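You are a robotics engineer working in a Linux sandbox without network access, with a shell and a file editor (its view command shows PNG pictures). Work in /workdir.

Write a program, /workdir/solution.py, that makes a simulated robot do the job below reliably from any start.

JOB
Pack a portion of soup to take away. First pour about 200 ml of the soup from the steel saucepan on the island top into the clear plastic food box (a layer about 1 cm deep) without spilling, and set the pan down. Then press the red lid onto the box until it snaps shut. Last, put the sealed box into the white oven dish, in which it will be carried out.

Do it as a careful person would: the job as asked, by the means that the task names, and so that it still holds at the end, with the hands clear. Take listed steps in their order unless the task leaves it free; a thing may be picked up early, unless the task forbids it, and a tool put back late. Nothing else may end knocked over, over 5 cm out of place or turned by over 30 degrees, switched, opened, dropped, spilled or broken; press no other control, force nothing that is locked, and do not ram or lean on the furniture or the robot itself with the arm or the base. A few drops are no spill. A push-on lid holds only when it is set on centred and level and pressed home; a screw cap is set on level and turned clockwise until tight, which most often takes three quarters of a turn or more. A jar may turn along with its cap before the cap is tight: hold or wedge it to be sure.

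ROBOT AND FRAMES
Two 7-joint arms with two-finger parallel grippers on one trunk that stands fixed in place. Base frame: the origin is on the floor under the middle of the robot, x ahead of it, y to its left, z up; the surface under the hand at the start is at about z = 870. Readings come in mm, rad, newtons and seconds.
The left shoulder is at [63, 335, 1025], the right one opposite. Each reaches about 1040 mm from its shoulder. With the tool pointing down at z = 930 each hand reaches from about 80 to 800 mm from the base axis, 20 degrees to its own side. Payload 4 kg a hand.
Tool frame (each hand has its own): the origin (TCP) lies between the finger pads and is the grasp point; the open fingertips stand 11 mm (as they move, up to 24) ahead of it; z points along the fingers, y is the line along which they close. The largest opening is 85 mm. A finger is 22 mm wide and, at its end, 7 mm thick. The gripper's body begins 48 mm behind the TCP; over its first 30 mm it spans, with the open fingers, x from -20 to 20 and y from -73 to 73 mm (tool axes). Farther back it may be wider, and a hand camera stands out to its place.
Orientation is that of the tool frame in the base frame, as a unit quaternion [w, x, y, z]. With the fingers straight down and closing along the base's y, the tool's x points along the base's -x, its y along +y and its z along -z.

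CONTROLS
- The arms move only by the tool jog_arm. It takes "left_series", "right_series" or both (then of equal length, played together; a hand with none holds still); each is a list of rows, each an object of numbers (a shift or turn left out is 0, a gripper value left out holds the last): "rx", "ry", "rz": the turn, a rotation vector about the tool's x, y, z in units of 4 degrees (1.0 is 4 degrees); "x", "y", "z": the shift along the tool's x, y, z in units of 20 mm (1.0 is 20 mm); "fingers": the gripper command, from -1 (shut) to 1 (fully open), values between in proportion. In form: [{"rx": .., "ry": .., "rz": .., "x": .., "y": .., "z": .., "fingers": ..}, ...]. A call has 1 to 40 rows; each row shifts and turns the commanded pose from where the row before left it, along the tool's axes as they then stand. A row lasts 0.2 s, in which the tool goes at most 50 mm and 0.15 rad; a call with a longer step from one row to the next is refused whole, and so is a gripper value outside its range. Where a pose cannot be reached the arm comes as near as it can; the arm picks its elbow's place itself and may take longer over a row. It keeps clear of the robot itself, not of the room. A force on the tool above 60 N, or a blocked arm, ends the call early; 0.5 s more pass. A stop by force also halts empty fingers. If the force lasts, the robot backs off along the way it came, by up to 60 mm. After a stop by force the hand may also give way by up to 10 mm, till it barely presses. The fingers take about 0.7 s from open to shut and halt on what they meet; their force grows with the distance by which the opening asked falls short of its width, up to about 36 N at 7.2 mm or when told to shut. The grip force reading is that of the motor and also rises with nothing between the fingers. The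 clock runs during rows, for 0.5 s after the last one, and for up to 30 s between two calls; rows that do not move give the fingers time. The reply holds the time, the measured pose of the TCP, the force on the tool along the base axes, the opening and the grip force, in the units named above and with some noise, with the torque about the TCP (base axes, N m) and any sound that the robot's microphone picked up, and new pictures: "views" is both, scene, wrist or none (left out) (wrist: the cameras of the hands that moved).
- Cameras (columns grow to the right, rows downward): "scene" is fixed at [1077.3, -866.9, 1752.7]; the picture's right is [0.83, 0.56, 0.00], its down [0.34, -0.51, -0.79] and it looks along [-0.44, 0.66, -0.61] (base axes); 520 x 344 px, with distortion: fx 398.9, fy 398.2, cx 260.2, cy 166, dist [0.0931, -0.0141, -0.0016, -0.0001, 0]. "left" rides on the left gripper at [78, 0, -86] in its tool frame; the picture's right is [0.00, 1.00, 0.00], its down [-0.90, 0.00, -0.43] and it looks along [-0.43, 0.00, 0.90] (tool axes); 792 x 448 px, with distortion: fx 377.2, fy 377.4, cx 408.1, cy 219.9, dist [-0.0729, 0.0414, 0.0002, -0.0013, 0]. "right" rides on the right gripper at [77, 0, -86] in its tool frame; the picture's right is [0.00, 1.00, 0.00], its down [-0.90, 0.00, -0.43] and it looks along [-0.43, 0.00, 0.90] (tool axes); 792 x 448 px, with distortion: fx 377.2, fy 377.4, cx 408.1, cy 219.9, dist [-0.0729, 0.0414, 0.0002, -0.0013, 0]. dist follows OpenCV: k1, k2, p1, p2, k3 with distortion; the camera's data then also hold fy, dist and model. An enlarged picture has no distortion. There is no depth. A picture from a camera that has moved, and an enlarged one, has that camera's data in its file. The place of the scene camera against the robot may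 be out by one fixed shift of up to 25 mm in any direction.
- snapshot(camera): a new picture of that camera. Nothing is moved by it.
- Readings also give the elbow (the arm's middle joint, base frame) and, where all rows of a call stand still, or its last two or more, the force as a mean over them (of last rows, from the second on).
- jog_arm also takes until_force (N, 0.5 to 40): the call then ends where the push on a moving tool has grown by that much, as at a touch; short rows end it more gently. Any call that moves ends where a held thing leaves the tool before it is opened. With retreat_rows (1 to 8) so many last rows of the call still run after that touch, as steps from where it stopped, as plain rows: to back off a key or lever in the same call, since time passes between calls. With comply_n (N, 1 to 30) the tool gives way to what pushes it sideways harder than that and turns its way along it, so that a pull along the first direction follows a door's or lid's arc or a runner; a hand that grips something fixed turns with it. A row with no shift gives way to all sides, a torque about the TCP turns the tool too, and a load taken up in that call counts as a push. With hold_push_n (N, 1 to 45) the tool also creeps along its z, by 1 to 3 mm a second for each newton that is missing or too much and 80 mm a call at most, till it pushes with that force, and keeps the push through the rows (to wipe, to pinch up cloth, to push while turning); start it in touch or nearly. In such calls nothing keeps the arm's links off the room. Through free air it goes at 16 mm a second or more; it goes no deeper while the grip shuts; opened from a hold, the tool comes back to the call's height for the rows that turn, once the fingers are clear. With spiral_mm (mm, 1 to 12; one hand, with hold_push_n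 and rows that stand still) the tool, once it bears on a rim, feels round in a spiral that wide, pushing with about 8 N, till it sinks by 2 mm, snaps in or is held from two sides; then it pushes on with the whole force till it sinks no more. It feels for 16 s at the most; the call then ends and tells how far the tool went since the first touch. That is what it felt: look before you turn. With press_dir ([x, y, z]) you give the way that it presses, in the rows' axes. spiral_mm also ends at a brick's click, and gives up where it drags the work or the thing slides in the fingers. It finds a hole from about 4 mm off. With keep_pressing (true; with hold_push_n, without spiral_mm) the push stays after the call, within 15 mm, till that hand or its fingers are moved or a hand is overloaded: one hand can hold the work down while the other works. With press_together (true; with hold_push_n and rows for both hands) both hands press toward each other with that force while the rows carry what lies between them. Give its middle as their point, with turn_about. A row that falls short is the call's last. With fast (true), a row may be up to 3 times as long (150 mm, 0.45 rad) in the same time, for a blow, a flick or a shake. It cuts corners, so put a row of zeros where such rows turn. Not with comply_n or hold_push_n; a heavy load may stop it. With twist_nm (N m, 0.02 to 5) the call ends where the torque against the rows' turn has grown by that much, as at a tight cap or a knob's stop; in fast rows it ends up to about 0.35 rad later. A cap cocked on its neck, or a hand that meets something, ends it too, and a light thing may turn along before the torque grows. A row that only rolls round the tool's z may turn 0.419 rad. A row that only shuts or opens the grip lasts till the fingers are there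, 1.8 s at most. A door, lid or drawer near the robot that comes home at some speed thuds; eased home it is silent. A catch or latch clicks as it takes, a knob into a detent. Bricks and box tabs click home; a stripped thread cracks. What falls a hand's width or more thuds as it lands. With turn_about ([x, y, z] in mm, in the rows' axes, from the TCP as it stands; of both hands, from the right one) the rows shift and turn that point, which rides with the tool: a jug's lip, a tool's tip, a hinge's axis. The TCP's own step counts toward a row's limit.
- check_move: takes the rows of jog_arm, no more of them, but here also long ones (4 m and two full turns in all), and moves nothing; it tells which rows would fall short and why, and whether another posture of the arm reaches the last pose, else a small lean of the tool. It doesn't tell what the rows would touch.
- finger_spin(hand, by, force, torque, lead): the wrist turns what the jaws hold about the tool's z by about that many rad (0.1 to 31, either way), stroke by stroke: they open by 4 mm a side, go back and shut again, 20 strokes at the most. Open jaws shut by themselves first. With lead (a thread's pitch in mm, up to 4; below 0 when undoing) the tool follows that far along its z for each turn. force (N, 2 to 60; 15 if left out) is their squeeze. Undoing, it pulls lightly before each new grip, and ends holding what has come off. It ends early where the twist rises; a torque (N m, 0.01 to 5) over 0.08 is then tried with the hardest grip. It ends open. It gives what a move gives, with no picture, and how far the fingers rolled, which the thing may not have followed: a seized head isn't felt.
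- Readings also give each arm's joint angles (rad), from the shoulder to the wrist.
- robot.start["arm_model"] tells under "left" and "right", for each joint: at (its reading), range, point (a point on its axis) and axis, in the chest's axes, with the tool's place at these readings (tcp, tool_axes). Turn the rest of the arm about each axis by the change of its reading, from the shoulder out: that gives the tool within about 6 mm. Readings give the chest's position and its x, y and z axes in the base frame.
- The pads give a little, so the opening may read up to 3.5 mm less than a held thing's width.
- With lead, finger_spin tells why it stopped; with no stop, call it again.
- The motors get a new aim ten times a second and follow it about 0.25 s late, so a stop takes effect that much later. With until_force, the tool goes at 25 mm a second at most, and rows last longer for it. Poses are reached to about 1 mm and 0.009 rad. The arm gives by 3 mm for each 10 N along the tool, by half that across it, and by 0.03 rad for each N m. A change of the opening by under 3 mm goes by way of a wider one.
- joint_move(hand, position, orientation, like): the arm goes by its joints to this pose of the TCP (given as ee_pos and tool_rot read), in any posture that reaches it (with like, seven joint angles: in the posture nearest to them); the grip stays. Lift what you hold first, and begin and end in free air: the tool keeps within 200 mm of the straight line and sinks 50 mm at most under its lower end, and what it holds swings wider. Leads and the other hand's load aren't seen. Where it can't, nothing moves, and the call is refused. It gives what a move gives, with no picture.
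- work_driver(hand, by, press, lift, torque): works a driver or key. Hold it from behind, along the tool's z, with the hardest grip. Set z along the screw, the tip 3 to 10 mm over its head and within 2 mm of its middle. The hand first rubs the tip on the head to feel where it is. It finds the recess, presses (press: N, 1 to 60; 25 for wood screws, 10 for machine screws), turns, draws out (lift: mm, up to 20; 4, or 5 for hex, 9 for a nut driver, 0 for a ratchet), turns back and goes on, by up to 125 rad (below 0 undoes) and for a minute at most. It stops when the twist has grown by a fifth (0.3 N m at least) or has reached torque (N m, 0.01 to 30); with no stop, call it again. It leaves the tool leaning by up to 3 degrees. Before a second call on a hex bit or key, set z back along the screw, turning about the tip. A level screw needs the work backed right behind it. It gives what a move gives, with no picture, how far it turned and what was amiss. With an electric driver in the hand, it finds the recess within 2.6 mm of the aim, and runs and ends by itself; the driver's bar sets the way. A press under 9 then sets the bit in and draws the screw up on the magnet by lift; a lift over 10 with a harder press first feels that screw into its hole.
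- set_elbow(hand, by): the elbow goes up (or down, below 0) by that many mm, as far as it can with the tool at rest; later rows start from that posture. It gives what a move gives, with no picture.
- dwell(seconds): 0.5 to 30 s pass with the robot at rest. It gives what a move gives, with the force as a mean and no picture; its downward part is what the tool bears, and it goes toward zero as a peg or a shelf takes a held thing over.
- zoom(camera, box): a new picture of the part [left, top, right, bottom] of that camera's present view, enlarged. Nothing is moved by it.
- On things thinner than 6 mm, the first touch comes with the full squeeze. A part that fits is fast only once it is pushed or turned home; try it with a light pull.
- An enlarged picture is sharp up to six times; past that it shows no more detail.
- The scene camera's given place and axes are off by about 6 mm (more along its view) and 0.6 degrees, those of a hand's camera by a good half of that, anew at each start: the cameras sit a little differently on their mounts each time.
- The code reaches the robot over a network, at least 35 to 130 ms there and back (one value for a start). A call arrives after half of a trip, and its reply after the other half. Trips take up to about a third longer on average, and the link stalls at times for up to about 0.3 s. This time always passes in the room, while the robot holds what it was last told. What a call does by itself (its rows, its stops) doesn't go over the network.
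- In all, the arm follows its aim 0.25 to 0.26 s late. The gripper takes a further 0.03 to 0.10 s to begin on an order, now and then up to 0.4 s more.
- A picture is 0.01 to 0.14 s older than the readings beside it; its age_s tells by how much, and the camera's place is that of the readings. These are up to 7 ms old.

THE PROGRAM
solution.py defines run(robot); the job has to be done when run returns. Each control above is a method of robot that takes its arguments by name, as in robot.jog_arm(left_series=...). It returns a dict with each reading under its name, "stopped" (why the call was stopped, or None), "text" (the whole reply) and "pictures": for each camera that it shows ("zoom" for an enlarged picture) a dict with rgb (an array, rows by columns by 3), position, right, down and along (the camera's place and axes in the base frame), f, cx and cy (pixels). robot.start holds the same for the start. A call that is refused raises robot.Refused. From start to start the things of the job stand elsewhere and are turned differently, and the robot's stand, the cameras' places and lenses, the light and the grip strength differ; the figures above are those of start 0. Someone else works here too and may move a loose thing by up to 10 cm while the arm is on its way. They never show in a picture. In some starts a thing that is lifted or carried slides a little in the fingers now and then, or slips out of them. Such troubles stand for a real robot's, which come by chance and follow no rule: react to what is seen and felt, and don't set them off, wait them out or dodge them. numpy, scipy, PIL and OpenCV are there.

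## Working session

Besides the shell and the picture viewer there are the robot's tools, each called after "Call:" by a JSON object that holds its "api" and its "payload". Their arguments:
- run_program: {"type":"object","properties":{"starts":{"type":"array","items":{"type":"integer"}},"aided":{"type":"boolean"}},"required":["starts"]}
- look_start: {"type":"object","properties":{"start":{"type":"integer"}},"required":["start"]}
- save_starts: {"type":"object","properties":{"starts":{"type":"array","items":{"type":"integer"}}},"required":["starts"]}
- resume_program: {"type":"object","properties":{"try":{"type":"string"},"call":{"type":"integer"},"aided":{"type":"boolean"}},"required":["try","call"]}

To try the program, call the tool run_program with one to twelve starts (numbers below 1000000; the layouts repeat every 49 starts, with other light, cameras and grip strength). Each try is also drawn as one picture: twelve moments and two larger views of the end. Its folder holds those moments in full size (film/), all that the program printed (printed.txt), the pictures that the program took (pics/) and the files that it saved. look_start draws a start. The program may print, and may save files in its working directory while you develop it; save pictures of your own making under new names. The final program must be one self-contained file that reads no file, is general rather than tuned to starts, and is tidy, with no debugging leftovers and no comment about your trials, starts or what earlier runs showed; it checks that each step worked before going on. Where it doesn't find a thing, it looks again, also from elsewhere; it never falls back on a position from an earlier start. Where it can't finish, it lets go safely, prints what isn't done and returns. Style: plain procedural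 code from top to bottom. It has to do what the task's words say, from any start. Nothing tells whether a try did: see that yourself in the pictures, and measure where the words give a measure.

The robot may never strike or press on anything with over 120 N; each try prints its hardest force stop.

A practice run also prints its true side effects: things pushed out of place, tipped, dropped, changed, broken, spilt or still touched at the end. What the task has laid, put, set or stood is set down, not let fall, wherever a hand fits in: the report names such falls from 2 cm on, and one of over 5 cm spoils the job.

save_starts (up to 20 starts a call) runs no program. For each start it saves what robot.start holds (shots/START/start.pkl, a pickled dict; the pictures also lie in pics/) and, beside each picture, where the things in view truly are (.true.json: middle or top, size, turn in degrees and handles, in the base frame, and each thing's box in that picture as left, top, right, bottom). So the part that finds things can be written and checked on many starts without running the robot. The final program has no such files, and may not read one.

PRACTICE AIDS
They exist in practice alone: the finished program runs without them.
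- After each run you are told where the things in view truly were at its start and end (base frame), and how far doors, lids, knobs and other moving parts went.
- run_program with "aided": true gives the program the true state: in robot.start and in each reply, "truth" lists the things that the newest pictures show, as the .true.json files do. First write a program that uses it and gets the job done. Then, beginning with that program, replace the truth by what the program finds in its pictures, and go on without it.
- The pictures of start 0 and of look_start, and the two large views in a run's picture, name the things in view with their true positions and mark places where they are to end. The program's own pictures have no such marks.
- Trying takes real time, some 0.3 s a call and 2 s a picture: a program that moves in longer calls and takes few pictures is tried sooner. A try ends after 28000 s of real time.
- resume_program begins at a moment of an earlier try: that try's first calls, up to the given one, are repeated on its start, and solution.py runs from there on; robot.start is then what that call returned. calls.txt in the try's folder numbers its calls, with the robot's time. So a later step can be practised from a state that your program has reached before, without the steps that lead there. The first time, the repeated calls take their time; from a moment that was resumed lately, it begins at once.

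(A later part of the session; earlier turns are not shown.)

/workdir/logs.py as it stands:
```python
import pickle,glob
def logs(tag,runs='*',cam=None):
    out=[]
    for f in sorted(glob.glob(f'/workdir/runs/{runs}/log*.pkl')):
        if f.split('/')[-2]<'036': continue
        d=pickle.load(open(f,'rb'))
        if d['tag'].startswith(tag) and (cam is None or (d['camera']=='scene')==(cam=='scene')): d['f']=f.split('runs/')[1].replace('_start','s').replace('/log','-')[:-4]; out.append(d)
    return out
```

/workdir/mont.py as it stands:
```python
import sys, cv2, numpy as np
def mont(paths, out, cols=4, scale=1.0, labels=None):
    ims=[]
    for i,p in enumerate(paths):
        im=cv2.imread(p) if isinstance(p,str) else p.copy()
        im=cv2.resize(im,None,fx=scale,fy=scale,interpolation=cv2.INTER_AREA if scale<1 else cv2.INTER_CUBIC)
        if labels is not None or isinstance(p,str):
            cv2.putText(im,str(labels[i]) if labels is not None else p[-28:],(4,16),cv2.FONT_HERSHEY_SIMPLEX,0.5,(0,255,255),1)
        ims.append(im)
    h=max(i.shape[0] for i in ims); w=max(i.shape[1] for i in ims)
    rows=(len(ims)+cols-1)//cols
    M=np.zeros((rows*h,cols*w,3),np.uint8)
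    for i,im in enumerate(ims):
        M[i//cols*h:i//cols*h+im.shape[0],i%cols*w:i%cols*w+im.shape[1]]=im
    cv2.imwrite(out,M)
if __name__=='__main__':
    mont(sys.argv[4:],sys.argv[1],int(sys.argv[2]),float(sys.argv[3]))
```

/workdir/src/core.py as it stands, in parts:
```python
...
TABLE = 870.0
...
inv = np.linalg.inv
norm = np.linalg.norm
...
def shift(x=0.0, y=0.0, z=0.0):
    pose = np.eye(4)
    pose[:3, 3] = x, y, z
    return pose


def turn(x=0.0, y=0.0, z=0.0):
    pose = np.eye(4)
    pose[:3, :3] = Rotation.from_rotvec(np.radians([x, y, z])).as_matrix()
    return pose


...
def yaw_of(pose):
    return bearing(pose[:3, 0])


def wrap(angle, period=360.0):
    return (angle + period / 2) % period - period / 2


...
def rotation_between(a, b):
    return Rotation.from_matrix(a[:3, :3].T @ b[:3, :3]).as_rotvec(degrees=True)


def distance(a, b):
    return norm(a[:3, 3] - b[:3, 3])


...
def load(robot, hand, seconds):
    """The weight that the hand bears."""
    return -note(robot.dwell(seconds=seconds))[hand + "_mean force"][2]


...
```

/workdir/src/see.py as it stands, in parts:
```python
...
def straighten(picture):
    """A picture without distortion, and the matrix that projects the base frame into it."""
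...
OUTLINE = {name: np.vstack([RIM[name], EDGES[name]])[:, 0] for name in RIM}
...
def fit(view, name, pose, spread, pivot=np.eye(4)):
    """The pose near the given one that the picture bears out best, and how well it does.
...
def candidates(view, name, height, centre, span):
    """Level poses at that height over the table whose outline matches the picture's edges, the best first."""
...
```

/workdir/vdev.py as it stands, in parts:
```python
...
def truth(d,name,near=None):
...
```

```bash
cd /workdir && cat > v2.py <<'EOF'
exec(open('vdev.py').read())
def err(p,t,name):
    e=inv(t)@p; return f"{(p-t)[:2,3]} {wrap(yaw_of(e),360 if name=='pan' else 180):.0f}"
name=sys.argv[1]
for i in range(49):
    s=pickle.load(open(f'shots/{i}/start.pkl','rb'))
    d={'truth':{t['name']:t for t in json.load(open(f'shots/{i}/pics/000_scene.true.json'))['things']}}
    v=straighten(s['pictures']['scene']); t=truth(d,name); t0=time.time()
    c=candidates(v,name,t[2,3]-TABLE,(550,100),800); t1=time.time()
    out=f"{i} {name} at {t[:2,3]} "
    rank=[k for k,(p,s) in enumerate(c) if distance(p,t)<50]
    out+=f" rank {rank[:1]} "
    for p,s in c[:3]:
        p2,q=fit(v,name,p,[4,4,0,0,0,3] if name!='lid' else [4,4,4,3,3,3]); out+=f"| {s:.2f} q{q:.2f} {err(p2,t,name) if distance(p2,t)<50 else '-'} "
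    print(out,f'{t1-t0:.1f} {time.time()-t1:.1f}',flush=True)
EOF
(OMP_NUM_THREADS=1 timeout 550 python3 v2.py box > /tmp/box.txt 2>&1 &) ; OMP_NUM_THREADS=1 timeout 550 python3 v2.py lid > /tmp/lid.txt 2>&1; cat /tmp/box.txt /tmp/lid.txt
```

```text
0 box at [522. -12.]  rank [2] | 0.89 q0.07 - | 0.66 q0.10 - | 0.64 q0.11 [-15.1 -16.2] -1  5.4 0.8
1 box at [ 355. -144.]  rank [1] | 0.81 q0.06 - | 0.74 q0.17 [-26.5  -0.7] 0 | 0.62 q0.07 -  5.2 0.8
2 box at [ 353. -113.]  rank [1] | 0.89 q0.09 - | 0.73 q0.16 [-19.8  39.7] 0 | 0.68 q0.08 -  4.7 0.8
3 box at [520.  41.]  rank [1] | 0.92 q0.16 - | 0.67 q0.15 [10.9 -6.3] -1 | 0.67 q0.11 -  5.0 0.9
4 box at [ 351. -111.]  rank [4] | 0.87 q0.04 - | 0.74 q0.03 - | 0.69 q0.04 -  5.1 0.9
5 box at [ 438. -155.]  rank [1] | 0.88 q0.16 - | 0.72 q0.12 [ -7.4 -10.3] -1 | 0.67 q0.08 [5.5 1.7] -87  5.7 1.1
6 box at [496.  39.]  rank [1] | 0.89 q0.09 - | 0.74 q0.10 [17.8  6.8] -1 | 0.67 q0.04 [48.2  1. ] 89  5.5 1.1
7 box at [400.  78.]  rank [1] | 0.90 q0.18 - | 0.80 q0.27 [19.1  5.6] -0 | 0.70 q0.11 [32.5 11.3] 89  6.2 0.7
8 box at [474. -48.]  rank [2] | 0.89 q0.11 - | 0.69 q0.09 - | 0.68 q0.10 [-14.3  17.2] -0  5.8 0.7
9 box at [ 430. -157.]  rank [1] | 0.81 q0.02 - | 0.77 q0.18 [ 33.4 -12.5] 1 | 0.63 q0.04 -  5.1 0.7
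10 box at [499.  44.]  rank [1] | 0.88 q0.13 - | 0.77 q0.13 [-6.  -3.6] -1 | 0.71 q0.07 [8.2 4.2] 89  5.2 0.8
11 box at [ 458. -122.]  rank [1] | 0.92 q0.25 - | 0.73 q0.12 [25.8 -8.5] -1 | 0.68 q0.11 -  6.1 0.9
12 box at [498.  86.]  rank [1] | 0.84 q0.02 - | 0.72 q0.12 [0.5 8.6] -1 | 0.61 q0.05 -  5.8 0.9
13 box at [375.  27.]  rank [1] | 0.84 q0.15 - | 0.78 q0.20 [5.6 0.3] 0 | 0.68 q0.14 -  5.2 0.9
14 box at [541. -50.]  rank [1] | 0.88 q0.08 - | 0.77 q0.11 [28.3  1.6] 0 | 0.65 q0.04 -  4.3 0.7
15 box at [ 430. -104.]  rank [1] | 0.88 q0.08 - | 0.68 q0.13 [-9.1 -6.4] 2 | 0.62 q0.06 -  4.8 0.8
16 box at [346. 353.]  rank [1] | 0.80 q0.15 - | 0.69 q0.07 [19.8 -4.9] -88 | 0.68 q0.16 [ -3.7 -20.3] 1  5.9 0.9
17 box at [546.   9.]  rank [2] | 0.87 q0.09 - | 0.83 q0.06 - | 0.75 q0.11 [  2.4 -23.3] -0  6.6 0.8
18 box at [342. -10.]  rank [1] | 0.82 q0.08 - | 0.71 q0.20 [-18.4  11.7] -0 | 0.68 q0.11 -  7.1 0.9
19 box at [408.  30.]  rank [1] | 0.88 q0.11 - | 0.72 q0.17 [-13.4  -0.6] 1 | 0.64 q0.02 [33.2  0.6] -86  6.2 1.0
20 box at [431. -53.]  rank [1] | 0.88 q0.24 - | 0.75 q0.25 [ 11.5 -31.2] 1 | 0.68 q0.06 -  6.3 1.2
21 box at [ 741. -214.]  rank [1] | 0.91 q0.12 - | 0.78 q0.21 [22.   2.1] 0 | 0.64 q0.16 -  6.4 1.2
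22 box at [681. -57.]  rank [1] | 0.89 q0.17 - | 0.76 q0.12 [ -7.1 -27.6] -2 | 0.70 q0.08 -  6.8 1.1
23 box at [ 398. -288.]  rank [11] | 0.85 q0.09 - | 0.66 q0.09 - | 0.61 q0.07 -  7.0 1.1
24 box at [ 458. -158.]  rank [1] | 0.90 q0.28 - | 0.73 q0.25 [-28.4  -6.8] 0 | 0.72 q0.07 -  6.7 1.3
25 box at [ 548. -239.]  rank [5] | 0.88 q0.12 - | 0.66 q0.07 - | 0.63 q0.05 -  7.9 1.2
26 box at [502.  -2.]  rank [2] | 0.87 q0.10 - | 0.70 q0.06 - | 0.59 q0.02 [35.  33.3] 86  6.9 1.1
27 box at [431.  91.]  rank [4] | 0.76 q0.08 - | 0.75 q0.04 - | 0.73 q0.06 -  6.5 1.2
28 box at [532.  49.]  rank [1] | 0.87 q0.19 - | 0.74 q0.11 [-29.3 -31.3] 0 | 0.65 q0.09 [-15.5 -10.9] 90  6.5 1.1
29 box at [501. -79.]  rank [3] | 0.87 q0.11 - | 0.80 q0.10 - | 0.67 q0.04 -  6.1 1.1
30 box at [485.  31.]  rank [5] | 0.84 q0.05 - | 0.70 q0.00 - | 0.65 q0.03 -  6.6 1.1
31 box at [489.  19.]  rank [1] | 0.89 q0.11 - | 0.72 q0.12 [  5.  -17.1] -0 | 0.65 q0.10 -  6.0 0.9
32 box at [559. -45.]  rank [1] | 0.88 q0.13 - | 0.73 q0.13 [-10.4   1.4] 1 | 0.71 q0.04 [-8.7 29.2] -88  6.0 0.9
33 box at [535.  31.]  rank [1] | 0.89 q0.12 - | 0.69 q0.19 [-0.2 23.8] 0 | 0.66 q0.16 -  5.9 1.0
34 box at [513.  54.]  rank [1] | 0.87 q0.08 - | 0.67 q0.08 [-5.   9.3] -0 | 0.65 q0.11 -  6.0 1.0
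35 box at [609. -60.]  rank [2] | 0.87 q0.05 - | 0.63 q0.13 - | 0.59 q0.09 [-10.8 -12.1] 1  7.4 0.9
36 box at [485. -10.]  rank [1] | 0.90 q0.09 - | 0.71 q0.16 [ 4.1 34.8] -0 | 0.65 q0.06 -  8.9 0.9
37 box at [513.  -4.]  rank [2] | 0.87 q0.07 - | 0.81 q0.04 - | 0.63 q0.07 [-26.3 -25.7] -2  6.7 0.9
38 box at [540. 100.]  rank [1] | 0.92 q0.20 - | 0.74 q0.16 [-18.4 -13.3] 3 | 0.63 q0.12 -  5.3 0.8
39 box at [ 487. -166.]  rank [1] | 0.90 q0.11 - | 0.73 q0.13 [  3.6 -18.4] -0 | 0.65 q0.06 -  5.1 0.9
40 box at [435. 102.]  rank [1] | 0.89 q0.23 - | 0.79 q0.30 [  4.4 -18. ] -0 | 0.69 q0.08 -  5.6 0.8
41 box at [379. -82.]  rank [1] | 0.88 q0.17 - | 0.69 q0.10 [  3.6 -29. ] -85 | 0.68 q0.06 [16.8 26. ] 0  4.7 0.7
42 box at [395.  -1.]  rank [1] | 0.91 q0.16 - | 0.78 q0.25 [7.2 5.8] 0 | 0.73 q0.08 [ 11.  -27.6] -90  4.4 0.6
43 box at [419. -18.]  rank [2] | 0.90 q0.10 - | 0.66 q0.15 - | 0.66 q0.15 [-3.1 17.7] 1  4.4 0.6
44 box at [444.   5.]  rank [1] | 0.91 q0.16 - | 0.69 q0.16 [-20.3  -3.6] 0 | 0.68 q0.12 -  4.4 0.6
45 box at [625. 194.]  rank [3] | 0.86 q0.03 - | 0.68 q0.10 - | 0.66 q0.03 -  4.2 0.6
46 box at [ 405. -227.]  rank [1] | 0.88 q0.11 - | 0.66 q0.22 [15.  13.5] -0 | 0.65 q0.04 -  4.5 0.6
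47 box at [471. -65.]  rank [1] | 0.89 q0.16 - | 0.80 q0.22 [ 11.7 -15.1] 0 | 0.62 q0.20 -  4.2 0.6
0 lid at [390.5 270. ]  rank [0] | 0.59 q0.36 [-21.8 -16.5] 1 | 0.33 q0.21 - | 0.22 q0.17 -  6.1 0.4
1 lid at [340.5 220. ]  rank [0] | 0.61 q0.37 [-29.6   1.7] 0 | 0.34 q0.21 - | 0.26 q0.12 -  5.4 0.4
2 lid at [340.5 270. ]  rank [0] | 0.53 q0.37 - | 0.52 q0.32 - | 0.32 q0.23 -  5.2 0.4
3 lid at [440.5 270. ]  rank [0] | 0.72 q0.46 [ 8.5 -3.3] -0 | 0.36 q0.23 - | 0.19 q0.10 -  4.9 0.5
4 lid at [340.5 270. ]  rank [0] | 0.59 q0.36 [-27.2  11. ] -0 | 0.33 q0.17 - | 0.18 q0.02 -  5.6 0.4
5 lid at [390.5 320. ]  rank [0] | 0.58 q0.39 [-14.5  -9.6] 2 | 0.34 q0.18 - | 0.22 q0.15 -  6.1 0.6
6 lid at [390.5 270. ]  rank [0] | 0.68 q0.44 [11.8  5.2] 0 | 0.30 q0.15 - | 0.18 q0.08 -  6.1 0.6
7 lid at [390.5 320. ]  rank [0] | 0.72 q0.52 [17.7  4.5] 2 | 0.31 q0.16 - | 0.29 q0.18 -  6.7 0.5
8 lid at [390.5 220. ]  rank [0] | 0.65 q0.43 [-22.7  17.6] 0 | 0.34 q0.18 - | 0.17 q0.01 -  6.1 0.3
9 lid at [390.5 220. ]  rank [] | 0.56 q0.31 [ 37.6 -26.7] 2 | 0.34 q0.22 - | 0.32 q0.18 -  5.5 0.4
10 lid at [440.5 270. ]  rank [0] | 0.72 q0.41 [-8.1 -4.4] 0 | 0.36 q0.21 - | 0.18 q0.01 -  5.5 0.4
11 lid at [390.5 270. ]  rank [0] | 0.79 q0.46 [23.4 -9.7] 1 | 0.35 q0.17 - | 0.19 q0.03 -  6.5 0.5
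12 lid at [390.5 320. ]  rank [0] | 0.62 q0.33 [7.7 2.5] 0 | 0.32 q0.19 - | 0.24 q0.21 -  6.4 0.4
13 lid at [340.5 270. ]  rank [0] | 0.65 q0.45 [3.2 4.8] 0 | 0.40 q0.23 - | 0.39 q0.25 -  5.6 0.5
14 lid at [390.5 270. ]  rank [0] | 0.64 q0.40 [22.2 -3.3] 0 | 0.31 q0.16 - | 0.22 q0.13 -  5.1 0.3
15 lid at [390.5 220. ]  rank [0] | 0.62 q0.36 [-14.3  -5. ] -0 | 0.31 q0.15 - | 0.23 q0.13 -  5.1 0.4
16 lid at [120.4 502.4]  rank [0] | 0.61 q0.39 [ -1.8 -18.1] -0 | 0.34 q0.26 - | 0.34 q0.21 -  6.2 0.5
17 lid at [340.5 270. ]  rank [0] | 0.66 q0.38 [ -1.8 -22.2] -0 | 0.36 q0.20 - | 0.24 q0.11 -  6.6 0.4
18 lid at [340.5 270. ]  rank [0] | 0.62 q0.38 [-15.5  14.4] -0 | 0.36 q0.21 - | 0.18 q0.01 -  7.7 0.5
19 lid at [390.5 270. ]  rank [0] | 0.63 q0.43 [-17.7   1.7] -1 | 0.63 q0.43 [-14.4   2.1] -1 | 0.38 q0.20 -  6.6 0.3
20 lid at [390.5 270. ]  rank [0] | 0.72 q0.49 [  5.7 -33.5] 1 | 0.37 q0.20 - | 0.23 q0.11 -  7.0 0.6
21 lid at [440.5 270. ]  rank [0] | 0.73 q0.42 [29.1 -1.7] -0 | 0.39 q0.23 - | 0.24 q0.24 -  7.0 0.6
22 lid at [390.5 220. ]  rank [0] | 0.66 q0.41 [ -9.1 -26.6] -0 | 0.32 q0.17 - | 0.18 q0.01 -  7.5 0.5
23 lid at [340.5 270. ]  rank [0] | 0.66 q0.38 [24.  29.3] -1 | 0.32 q0.18 - | 0.32 q0.21 -  7.6 0.5
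24 lid at [440.5 220. ]  rank [0] | 0.75 q0.64 [-32.8  -7.2] 0 | 0.38 q0.21 - | 0.19 q0.01 -  7.4 0.6
25 lid at [440.5 220. ]  rank [0] | 0.63 q0.41 [27.4  1.2] 3 | 0.22 q0.19 - | 0.19 q0.04 -  8.4 0.5
26 lid at [390.5 270. ]  rank [0] | 0.63 q0.38 [-9.3  5.7] -2 | 0.27 q0.14 - | 0.18 q0.00 -  7.7 0.5
27 lid at [390.5 320. ]  rank [] | 0.49 q0.26 - | 0.41 q0.23 - | 0.17 q0.03 -  7.1 0.5
28 lid at [390.5 270. ]  rank [0] | 0.65 q0.51 [-32.5 -30.9] -0 | 0.36 q0.19 - | 0.18 q0.00 -  7.1 0.5
29 lid at [390.5 270. ]  rank [0] | 0.67 q0.42 [-16.3  13.8] -1 | 0.18 q0.00 - | 0.18 q0.02 -  6.7 0.4
30 lid at [440.5 270. ]  rank [0] | 0.51 q0.30 [-43.4  18.5] -82 | 0.35 q0.20 - | 0.17 q0.03 -  7.2 0.5
31 lid at [390.5 270. ]  rank [0] | 0.63 q0.41 [  3.4 -19.6] 2 | 0.36 q0.21 - | 0.25 q0.17 -  6.9 0.4
32 lid at [440.5 270. ]  rank [0] | 0.72 q0.43 [-16.9  -4.3] -1 | 0.26 q0.14 - | 0.25 q0.15 -  6.4 0.4
33 lid at [340.5 270. ]  rank [0] | 0.70 q0.44 [-3.1 24.1] 1 | 0.32 q0.23 - | 0.32 q0.22 -  6.4 0.5
34 lid at [340.5 270. ]  rank [0] | 0.70 q0.43 [-10.2  11.9] -0 | 0.34 q0.18 - | 0.23 q0.16 -  6.4 0.5
35 lid at [440.5 220. ]  rank [0] | 0.59 q0.35 [-11.7 -26.7] 3 | 0.36 q0.23 - | 0.22 q0.21 -  8.0 0.6
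36 lid at [340.5 270. ]  rank [0] | 0.72 q0.45 [-3.1 32.3] -1 | 0.30 q0.19 - | 0.25 q0.14 -  9.1 0.5
37 lid at [390.5 270. ]  rank [0] | 0.54 q0.32 [-29.7 -22.4] -1 | 0.28 q0.15 - | 0.17 q0.07 -  7.2 0.4
38 lid at [440.5 320. ]  rank [0] | 0.73 q0.46 [-15.6 -12.4] 0 | 0.32 q0.17 - | 0.31 q0.20 -  6.0 0.5
39 lid at [390.5 270. ]  rank [0] | 0.71 q0.46 [ -1.2 -18.8] -0 | 0.36 q0.20 - | 0.24 q0.16 -  5.8 0.4
40 lid at [390.5 320. ]  rank [0] | 0.70 q0.56 [  1.8 -18.2] -0 | 0.33 q0.17 - | 0.23 q0.14 -  5.5 0.4
41 lid at [340.5 320. ]  rank [0] | 0.78 q0.56 [-13.4 -20.4] -1 | 0.31 q0.17 - | 0.21 q0.11 -  5.0 0.4
42 lid at [390.5 270. ]  rank [0] | 0.76 q0.50 [3.7 8.5] 0 | 0.36 q0.24 - | 0.31 q0.23 -  4.7 0.3
43 lid at [340.5 320. ]  rank [0] | 0.60 q0.36 [-7.1 23.6] 1 | 0.35 q0.24 - | 0.18 q0.07 -  4.7 0.3
44 lid at [340.5 270. ]  rank [0] | 0.67 q0.46 [-24.8   1.6] 2 | 0.33 q0.18 - | 0.25 q0.18 -  4.9 0.3
45 lid at [340.5 270. ]  rank [] | 0.48 q0.31 - | 0.47 q0.28 - | 0.36 q0.20 -  4.4 0.3
46 lid at [390.5 270. ]  rank [0] | 0.64 q0.41 [12.4 12.5] 1 | 0.36 q0.20 - | 0.27 q0.14 -  4.7 0.3
47 lid at [390.5 220. ]  rank [0] | 0.72 q0.50 [ 10.8 -16.1] 1 | 0.33 q0.19 - | 0.32 q0.21 -  4.7 0.3
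48 lid at [390.5 270. ]  rank [0] | 0.61 q0.35 [18.1 -4.4] 2 | 0.36 q0.19 - | 0.27 q0.17 -  4.4 0.3
```

```bash
cd /workdir && python3 mont.py view/m.png 3 1.0 shots/{0,3,16,21,24,30,44,45,12}/pics/000_scene.png
```

```text
(no output)
```

View /workdir/view/m.png

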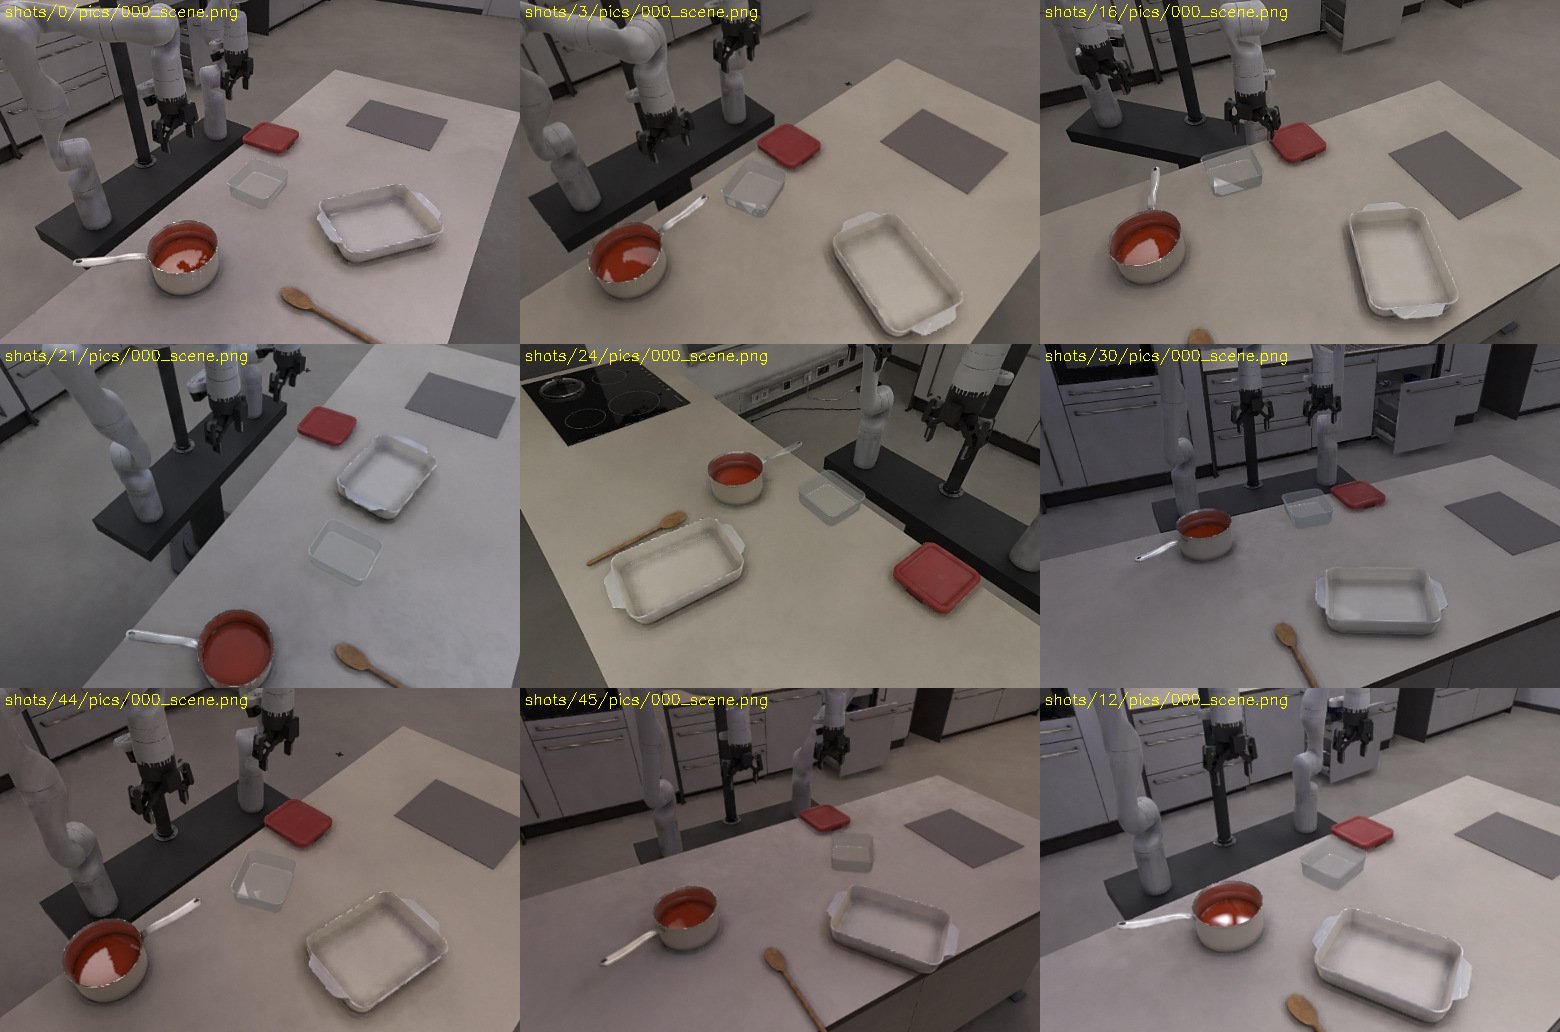

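```bash
cd /workdir && cat > v3.py <<'EOF'
exec(open('vdev.py').read())
rng=np.random.default_rng(1)
def err(p,t,name):
    e=inv(t)@p; return f"{e[:3,3]} rot {rotation_between(t,p)}"
def draw(v,name,p,im,col):
    M=v['projection']@p; q=OUTLINE[name]@M[:,:3].T+M[:,3]; 
    for x,y in (q[:,:2]/q[:,2:])[q[:,2]>1]: cv2.circle(im,(int(round(x)),int(round(y))),1,col,-1)
ims=[];labs=[]
for d in logs(sys.argv[1],'*','hand'):
    name=d['tag'].split()[1]
    v=straighten(d['pic']); t=truth(d,name,d['guess']); t0=time.time()
    out=f"{d['f']} {name} dist {norm(v['eye']-t[:3,3]):.0f} "
    for k in range(2):
        g=t@shift(*rng.normal(size=2)*4)@turn(z=rng.normal()*2)
        p,q=fit(v,name,g,[6,6,0,0,0,3] if name!='lid' else [6,6,2,2,2,3]); out+=f"| q{q:.2f} {err(p,t,name)} "
    print(out)
    im=(v['image']*1.3).clip(0,255).astype(np.uint8)[...,::-1].copy(); draw(v,name,p,im,(0,255,0)); ims.append(im); labs.append(d['f'])
mont(ims[:20],'view/m.png',4,0.5,labs)
EOF
python3 v3.py "measure pan"; cp view/m.png view/m1.png; python3 v3.py "measure box"
```

```text
036s2-005 pan dist 329 | q0.53 [-1.1 -1.6  0. ] rot [0.  0.  0.7] | q0.53 [-1.1 -1.6  0. ] rot [0.  0.  0.7] 
036s2-006 pan dist 256 | q0.64 [-0.1 -3.2  0. ] rot [ 0.  0. -0.] | q0.64 [-0.1 -3.2  0. ] rot [ 0.  0. -0.] 
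036s25-005 pan dist 342 | q0.39 [ 2.2 -0.4  0. ] rot [ 0.   0.  -0.4] | q0.39 [ 2.7 -0.4  0. ] rot [ 0.   0.  -1.8] 
036s7-005 pan dist 341 | q0.31 [ 2.6 -6.5  0. ] rot [0.  0.  1.7] | q0.30 [ 2.7 -6.5  0. ] rot [0.  0.  2.7] 
036s7-008 pan dist 330 | q0.62 [0.8 0.3 0. ] rot [ 0.  0. -0.] | q0.61 [0.8 0.3 0. ] rot [0.  0.  0.1] 
036s7-009 pan dist 256 | q0.85 [-0.6 -0.2  0. ] rot [0.  0.  0.1] | q0.85 [-0.7 -0.1  0. ] rot [0.  0.  0.1] 
038s0-005 pan dist 328 | q0.85 [-1.5  4.4  0. ] rot [ 0.   0.  -0.1] | q0.85 [-1.5  4.4  0. ] rot [ 0.   0.  -0.1] 
038s0-006 pan dist 258 | q0.86 [-2.7  4.1  0. ] rot [0.  0.  0.3] | q0.86 [-2.7  4.2  0. ] rot [0.  0.  0.3] 
038s21-012 pan dist 330 | q0.40 [1.5 4.6 0. ] rot [0.  0.  0.5] | q0.40 [1.4 4.6 0. ] rot [0.  0.  0.4] 
038s21-013 pan dist 257 | q0.58 [1.6 2.4 0. ] rot [0.  0.  0.2] | q0.58 [1.6 2.4 0. ] rot [0.  0.  0.2] 
038s25-005 pan dist 342 | q0.37 [ 2.4 -0.2  0. ] rot [ 0.   0.  -1.8] | q0.39 [ 2.3 -0.7  0. ] rot [ 0.  0. -2.] 
038s38-005 pan dist 342 | q0.42 [ 2.4 -4.5  0. ] rot [ 0.   0.  -0.6] | q0.30 [1.7 3.8 0. ] rot [0.  0.  1.6] 
038s38-008 pan dist 330 | q0.45 [-2.2  0.4  0. ] rot [ 0.   0.  -0.2] | q0.45 [-2.1  0.3  0. ] rot [ 0.   0.  -0.3] 
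038s38-009 pan dist 257 | q0.68 [-0.2  0.8  0. ] rot [0.  0.  0.2] | q0.68 [-0.2  0.7  0. ] rot [0.  0.  0.2] 
038s8-005 pan dist 329 | q0.76 [-3.  -2.1  0. ] rot [0.  0.  0.9] | q0.76 [-3.  -2.1  0. ] rot [0.  0.  0.9] 
038s8-006 pan dist 256 | q0.86 [-4.3 -2.7  0. ] rot [0.  0.  0.9] | q0.86 [-4.3 -2.8  0. ] rot [0.  0.  0.8] 
036s2-010 box dist 497 | q0.41 [-0.2 -1.1  0. ] rot [ 0.   0.  -0.5] | q0.41 [-0.2 -1.2  0. ] rot [ 0.   0.  -0.5] 
036s2-012 box dist 497 | q0.41 [-0.2 -1.2  0. ] rot [ 0.   0.  -0.5] | q0.41 [-0.2 -1.2  0. ] rot [ 0.   0.  -0.5] 
036s2-038 box dist 496 | q0.24 [0.3 3.8 0. ] rot [ 0.   0.  -1.5] | q0.24 [0.3 3.8 0. ] rot [ 0.   0.  -1.5] 
036s2-043 box dist 515 | q0.28 [-11.6   6.1   0. ] rot [ 0.   0.  -0.2] | q0.28 [-11.6   6.1   0. ] rot [ 0.   0.  -0.2] 
036s2-047 box dist 521 | q0.27 [-12.2   6.7   0. ] rot [0.  0.  0.1] | q0.26 [-11.5   7.5   0. ] rot [0.  0.  0.9] 
036s2-051 box dist 528 | q0.25 [11.5  7.3  0. ] rot [0. 0. 0.] | q0.25 [11.6  7.3  0. ] rot [0. 0. 0.] 
036s2-055 box dist 530 | q0.22 [-12.4   6.6   0. ] rot [0.  0.  0.8] | q0.20 [-11.7 -12.6   0. ] rot [0.  0.  0.3] 
036s2-059 box dist 540 | q0.21 [11.4  7.1  0. ] rot [0.  0.  0.3] | q0.21 [-11.6   7.4   0. ] rot [0.  0.  0.5] 
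036s7-013 box dist 496 | q0.36 [4.5 4.4 0. ] rot [0.  0.  0.1] | q0.36 [4.5 4.4 0. ] rot [0.  0.  0.1] 
036s7-015 box dist 496 | q0.37 [4.3 4.2 0. ] rot [0.  0.  0.2] | q0.37 [4.4 4.2 0. ] rot [0.  0.  0.2] 
036s7-043 box dist 497 | q0.22 [ 1.1 -1.9  0. ] rot [0. 0. 1.] | q0.22 [ 1.  -1.9  0. ] rot [0.  0.  1.1] 
038s0-010 box dist 496 | q0.35 [-2.6  2.8  0. ] rot [ 0.   0.  -0.9] | q0.35 [-2.6  2.8  0. ] rot [ 0.   0.  -0.8] 
038s0-012 box dist 496 | q0.37 [-2.5  2.8  0. ] rot [ 0.   0.  -0.9] | q0.37 [-2.5  2.8  0. ] rot [ 0.  0. -1.] 
038s0-038 box dist 496 | q0.42 [-4.6  5.4  0. ] rot [ 0.   0.  -0.4] | q0.42 [-4.6  5.4  0. ] rot [ 0.   0.  -0.4] 
038s0-043 box dist 496 | q0.21 [-2.1  7.1  0. ] rot [0.  0.  2.2] | q0.21 [-2.2  7.1  0. ] rot [0.  0.  2.3] 
038s21-009 box dist 307 | q0.35 [-5.2 -1.8  0. ] rot [0.  0.  0.4] | q0.35 [-5.2 -1.8  0. ] rot [0.  0.  0.3] 
038s21-017 box dist 496 | q0.38 [3.9 0.3 0. ] rot [0.  0.  0.1] | q0.38 [3.9 0.3 0. ] rot [0.  0.  0.1] 
038s21-019 box dist 496 | q0.40 [3.9 0.  0. ] rot [0.  0.  0.3] | q0.40 [3.9 0.  0. ] rot [0.  0.  0.2] 
038s38-013 box dist 496 | q0.38 [-1.   5.4  0. ] rot [0.  0.  0.1] | q0.38 [-1.   5.4  0. ] rot [0.  0.  0.2] 
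038s38-015 box dist 496 | q0.35 [-0.2  5.2  0. ] rot [ 0.   0.  -0.3] | q0.35 [-0.2  5.2  0. ] rot [ 0.   0.  -0.2] 
038s38-044 box dist 497 | q0.23 [-2.7 -6.9  0. ] rot [ 0.   0.  -0.7] | q0.23 [-2.7 -6.8  0. ] rot [ 0.   0.  -0.7] 
038s8-010 box dist 496 | q0.41 [-0.  -0.9  0. ] rot [ 0.  0. -0.] | q0.41 [-0.  -0.9  0. ] rot [ 0.  0. -0.] 
038s8-012 box dist 496 | q0.42 [ 0. -1.  0.] rot [ 0.  0. -0.] | q0.42 [ 0. -1.  0.] rot [ 0.   0.  -0.1] 
038s8-036 box dist 496 | q0.26 [-3.1 -5.5  0. ] rot [0.  0.  0.8] | q0.26 [-3.1 -5.5  0. ] rot [0.  0.  0.8] 
```

View /workdir/view/m1.png

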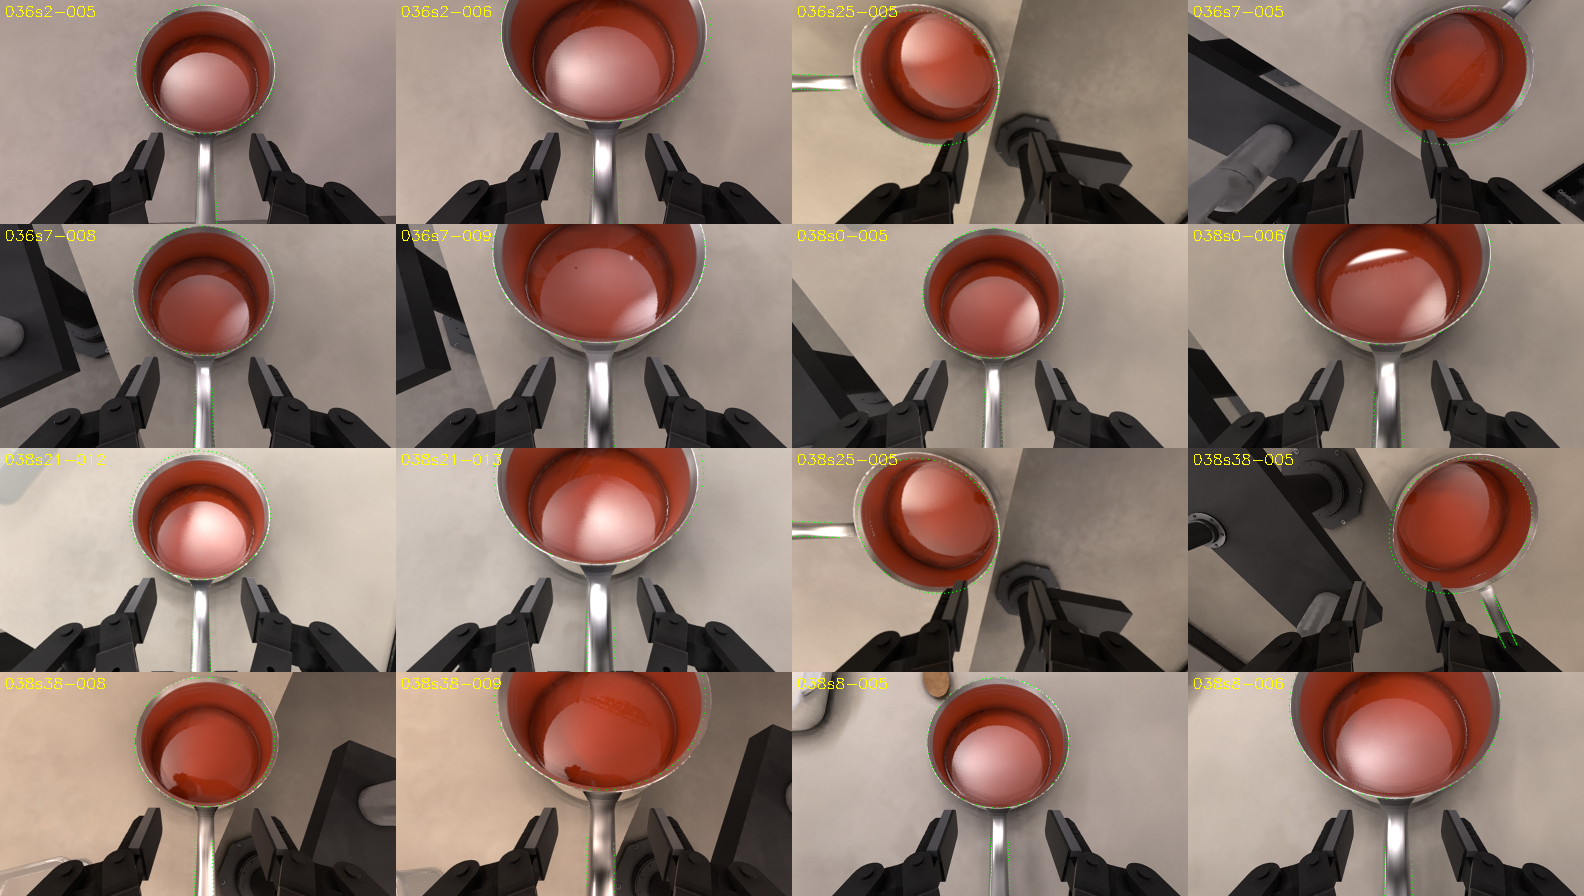

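View /workdir/view/m.png

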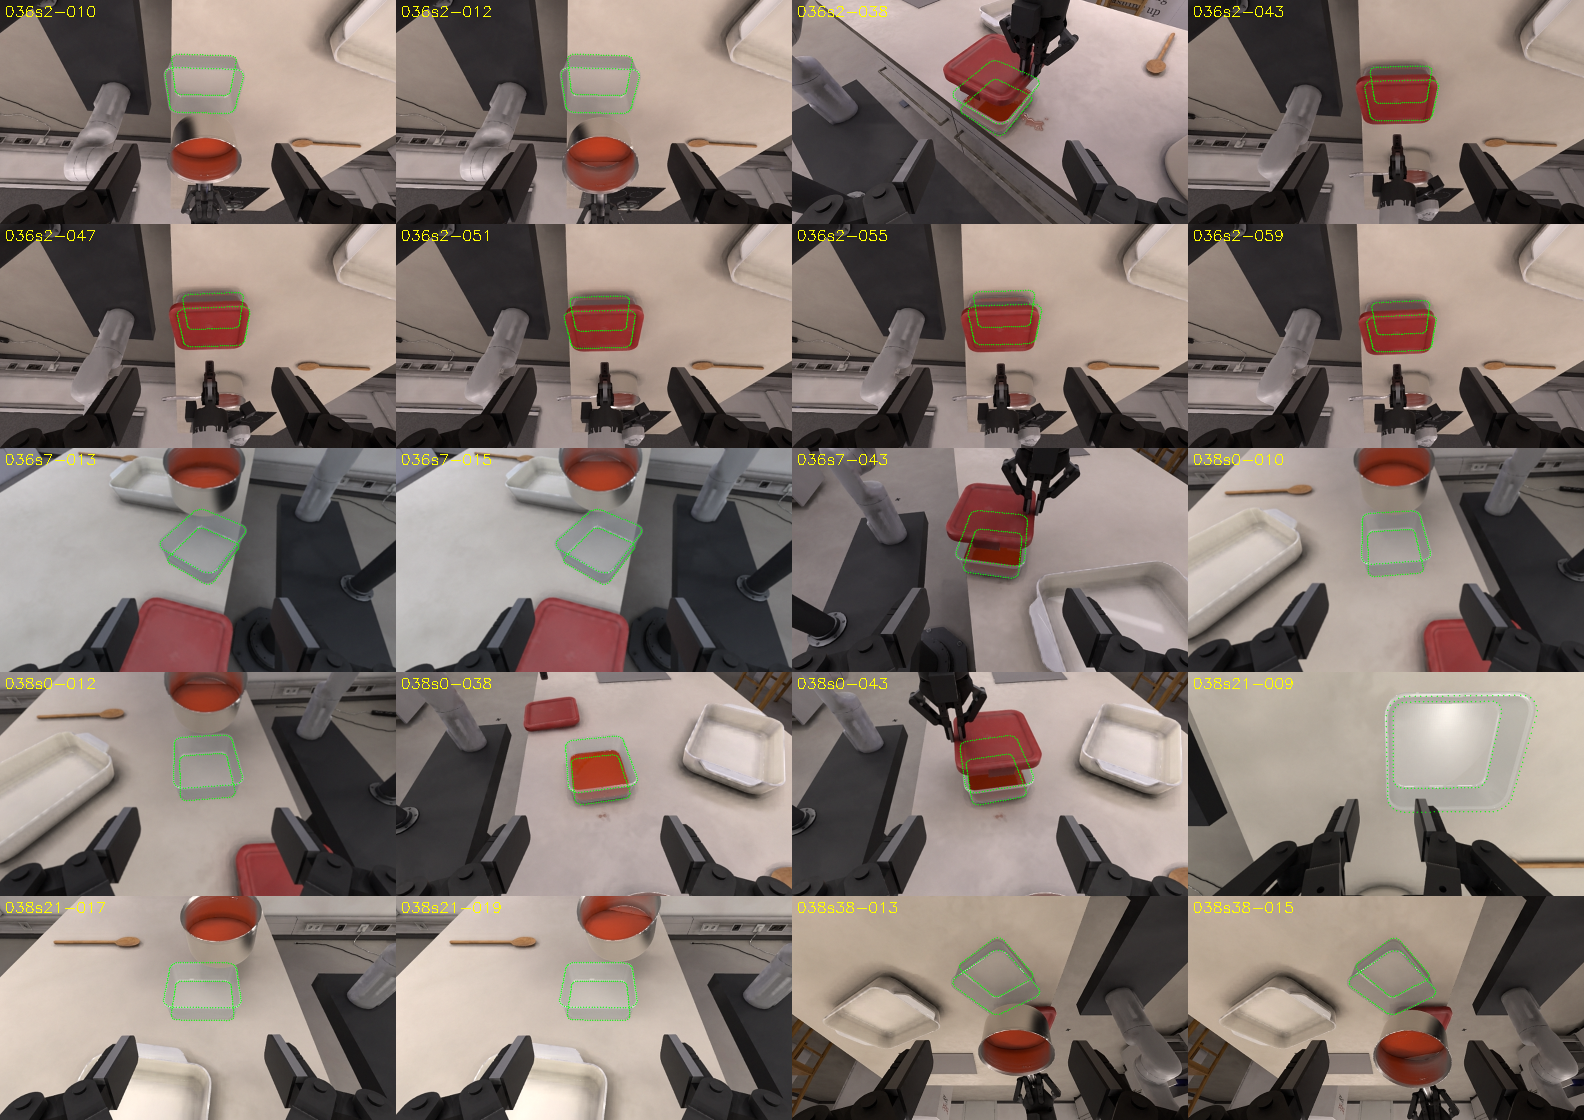

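```bash
cd /workdir && python3 v3.py "measure lid"; cp view/m.png view/m1.png; python3 v3.py "held lid"; for r in 038_start16 038_start25 038_start21; do echo == $r; cut -c1-220 runs/$r/printed.txt | head -50; done
```

```text
036s2-036 lid dist 296 | q0.81 [1.6 1.  2.6] rot [-0.1 -1.7  0.2] | q0.81 [1.6 1.  2.7] rot [-0.1 -1.7  0.2] 
036s2-037 lid dist 223 | q0.80 [0.9 1.1 3.2] rot [ 0.1 -1.2  0.4] | q0.80 [1.  1.1 3.1] rot [ 0.  -1.2  0.4] 
036s2-041 lid dist 294 | q0.83 [-0.7  2.7 -1.7] rot [ 0.7 -0.4 -0.6] | q0.83 [-0.7  2.7 -1.7] rot [ 0.6 -0.3 -0.6] 
036s2-042 lid dist 221 | q0.76 [ 2.   2.3 -2.2] rot [-0.2  1.4 -1. ] | q0.75 [ 2.1  2.5 -2.2] rot [-0.5  1.6 -0.9] 
036s2-045 lid dist 294 | q0.83 [-0.9  2.8 -1.5] rot [ 0.9 -0.5 -0.1] | q0.83 [-0.9  2.9 -1.3] rot [ 0.6 -0.4 -0.1] 
036s2-046 lid dist 221 | q0.73 [ 2.2  2.2 -2.8] rot [-0.1  1.3 -0.1] | q0.72 [ 2.2  2.4 -3.1] rot [-0.5  1.3  0. ] 
036s2-049 lid dist 293 | q0.83 [-1.2  2.6 -1.8] rot [ 0.8 -0.4  0.2] | q0.83 [-1.2  2.6 -1.7] rot [ 0.7 -0.5  0.2] 
036s2-050 lid dist 221 | q0.78 [ 1.6  2.6 -2.5] rot [-0.3  1.3 -0.5] | q0.78 [ 1.6  2.7 -2.5] rot [-0.4  1.3 -0.6] 
036s2-053 lid dist 294 | q0.83 [-0.8  2.7 -1.7] rot [ 0.5 -0.3 -0.3] | q0.83 [-0.8  2.7 -1.5] rot [ 0.4 -0.2 -0.4] 
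036s2-054 lid dist 221 | q0.77 [ 1.9  2.5 -2.3] rot [ 0.   1.3 -0.1] | q0.77 [ 1.9  2.3 -2.1] rot [ 0.2  1.3 -0.1] 
036s2-057 lid dist 293 | q0.83 [-0.8  3.4 -1.6] rot [ 0.5 -0.2  0.3] | q0.83 [-0.8  3.3 -1.7] rot [ 0.7 -0.3  0.3] 
036s2-058 lid dist 221 | q0.71 [ 2.1  3.  -2.5] rot [-0.3  1.6  0.1] | q0.71 [ 2.1  3.1 -2.2] rot [-0.1  1.6  0. ] 
036s7-041 lid dist 296 | q0.82 [3.  0.2 3.3] rot [-0.3 -0.8  0.2] | q0.82 [3.1 0.3 3. ] rot [-0.6 -0.7  0.2] 
036s7-042 lid dist 223 | q0.80 [3.2 0.1 5.1] rot [ 0.7 -0.9  0.6] | q0.80 [3.3 0.  5.1] rot [ 0.7 -0.9  0.5] 
036s7-048 lid dist 275 | q0.84 [-3.2 -0.   4.1] rot [0.7 0.3 0.3] | q0.84 [-3.3  0.   3.8] rot [0.8 0.5 0.4] 
036s7-051 lid dist 286 | q0.79 [-4.   1.2  3.7] rot [-1.2  1.1  0.6] | q0.79 [-3.9  1.2  3.8] rot [-1.2  1.2  0.4] 
036s7-052 lid dist 237 | q0.61 [-4.8  0.4  3.5] rot [-1.3  0.2  1.3] | q0.61 [-4.6  0.2  3.4] rot [-1.3  0.2  1.6] 
038s0-036 lid dist 297 | q0.81 [ 4.6 -2.4  0.2] rot [-0.9  0.9 -0.5] | q0.81 [ 4.7 -2.4  0.2] rot [-0.7  1.1 -0.7] 
038s0-037 lid dist 223 | q0.68 [ 2.1 -1.4  0.9] rot [-0.9 -0.7  0.1] | q0.68 [ 2.1 -1.7  0.5] rot [-0.8 -0.4  0.1] 
038s0-041 lid dist 297 | q0.81 [ 5.1 -2.1  0.2] rot [-0.8  1.2 -0.6] | q0.81 [ 5.2 -2.1  0.3] rot [-0.8  1.3 -0.6] 
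038s0-042 lid dist 223 | q0.71 [ 2.4 -1.1  1.2] rot [-0.9 -0.6  0.4] | q0.69 [ 2.3 -1.3  0.9] rot [-1.  -0.5  0.4] 
038s0-048 lid dist 276 | q0.80 [-2.6  0.4 -1.1] rot [-0.6  1.3 -0.1] | q0.81 [-2.7  0.3 -0.7] rot [-0.1  1.2  0. ] 
038s0-051 lid dist 285 | q0.71 [ 2.6 -5.7  0.4] rot [-1.8 -1.2  1.6] | q0.72 [ 2.6 -6.1  0.1] rot [-1.8 -1.1  1.5] 
038s0-052 lid dist 238 | q0.57 [ 1.4 -4.3  2.5] rot [-1.4 -0.2  1.4] | q0.57 [ 1.4 -4.1  2.6] rot [-1.3 -0.3  1.5] 
038s38-042 lid dist 297 | q0.83 [ 0.1 -2.5  3.3] rot [-1.3  1.6 -0.7] | q0.83 [ 0.1 -2.6  3.3] rot [-1.2  1.7 -0.7] 
038s38-043 lid dist 223 | q0.77 [-1.2 -3.2  2.8] rot [-1.3  1.  -0.5] | q0.79 [-0.8 -2.8  2.9] rot [-1.4  1.4 -0.4] 
038s38-049 lid dist 276 | q0.83 [ 0.2 -1.3  3. ] rot [ 0.6  0.2 -0.4] | q0.83 [ 0.3 -1.3  3.1] rot [ 0.4  0.2 -0.2] 
038s38-052 lid dist 285 | q0.77 [-0.2 -1.8  2.6] rot [-1.5 -0.9  1. ] | q0.77 [-0.1 -1.3  3. ] rot [-1.3 -0.8  1.1] 
038s38-053 lid dist 238 | q0.59 [-0.7 -0.9  4.1] rot [-1.3 -0.   0.7] | q0.59 [-0.6 -0.9  4.1] rot [-1.4  0.   0.8] 
038s8-034 lid dist 296 | q0.81 [-0.3 -0.9 -2.1] rot [-0.4  0.3 -0.2] | q0.81 [-0.2 -0.9 -2.1] rot [-0.4  0.3 -0.1] 
038s8-035 lid dist 224 | q0.80 [ 0.1 -0.9 -1.5] rot [0.2 0.1 0.2] | q0.80 [-0.5 -0.9 -1.4] rot [ 0.1 -0.4  0.2] 
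038s8-041 lid dist 284 | q0.74 [-0.9 -7.3 -1.4] rot [-1.8  0.7  0.1] | q0.74 [-0.9 -7.3 -1.3] rot [-1.9  0.5  0.7] 
038s8-042 lid dist 239 | q0.59 [-1.6 -6.1 -0.1] rot [-1.3 -0.4  1.1] | q0.59 [-1.6 -5.1  0.4] rot [-0.9 -0.4  1.2] 
036s2-039 lid dist 435 | q0.53 [-3.7  8.1  1.9] rot [0.1 2.3 1.2] | q0.53 [-3.7  7.7  1.8] rot [0.3 2.3 1.6] 
036s7-044 lid dist 430 | q0.70 [-0.9 -0.3  1.2] rot [2.9 4.4 0. ] | q0.70 [-0.8 -0.3  1.4] rot [2.9 4.3 0.1] 
038s0-044 lid dist 443 | q0.63 [ 1.7  4.6 -1.6] rot [3.1 3.2 1.6] | q0.63 [ 2.   4.6 -1.7] rot [3.1 3.1 1.6] 
038s38-045 lid dist 429 | q0.71 [-4.1 -0.2  2.5] rot [ 5.9  2.8 -0.6] | q0.74 [-3.9  0.6  1.7] rot [6.6 3.6 0.2] 
038s8-037 lid dist 429 | q0.73 [-4.2  0.2  2.1] rot [ 4.1  3.6 -0.4] | q0.75 [-4.   1.3  1. ] rot [ 4.6  3.9 -0.4] 
== 038_start16
27s plan left heading 84 pan yaw 24 [ 0.5  0.3 -0.   1.7  0.7  0.9 -1.4]
32s refused right it found no way there; nothing moved
32s refused right it found no way there; nothing moved
32s refused right it found no way there; nothing moved
Not done: pouring the soup, sealing the box, putting the box into the dish (the box cannot be watched).
== 038_start25
26s twist pan by 80
26s slide pan right grasp 8
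46s slid w 9.9 F [1.3, -0.8, 3.4] None
57s plan right heading -59 pan yaw -99 [-0.   0.4  0.1  1.5  0.7  1.3 -1.8]
63s refused left it found no way there; nothing moved
63s refused left it found no way there; nothing moved
Not done: pouring the soup, sealing the box, putting the box into the dish (the box cannot be watched).
== 038_start21
41s draw box [-120.    0.]
41s slide box right grasp 3
72s slid w 8.3 F [0.1, -0.4, 2.2] None
84s plan right heading 66 pan yaw 26 [-0.7  0.6  0.4  1.3 -0.9  1.4  1.7]
106s    rel pitch 51.5 w 22.4 g 13.3
109s    rel pitch 42.6 w 20.6 g 23.2
117s    rel pitch 40.8 w 20.5 g 22.7
168s    rel pitch 34.9 w 20.4 g 23.0
174s dosed {'poured': 5.910000000000001, 'full': 11.97}
196s lid plan right [ 0.9  0.9 -0.2  0.4  0.2  1.8 -1. ]
208s refused right it found no way there; nothing moved
228s lid plan right [ 0.9  0.9 -0.2  0.4  0.2  1.8 -1. ]
234s refused left it found no way there; nothing moved
240s refused right it found no way there; nothing moved
260s lid plan right [ 0.9  0.9 -0.2  0.4  0.2  1.8 -1. ]
265s refused left it found no way there; nothing moved
272s refused right it found no way there; nothing moved
291s lid plan right [ 0.9  0.9 -0.2  0.4  0.2  1.8 -1. ]
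296s refused left it found no way there; nothing moved
303s refused right it found no way there; nothing moved
322s lid plan right [ 0.9  0.9 -0.2  0.4  0.2  1.8 -1. ]
328s refused left it found no way there; nothing moved
335s refused right it found no way there; nothing moved
355s lid plan right [ 0.9  0.9 -0.2  0.4  0.2  1.8 -1. ]
360s refused left it found no way there; nothing moved
367s refused right it found no way there; nothing moved
Not done: sealing the box, putting the box into the dish (the lid did not snap shut).
```

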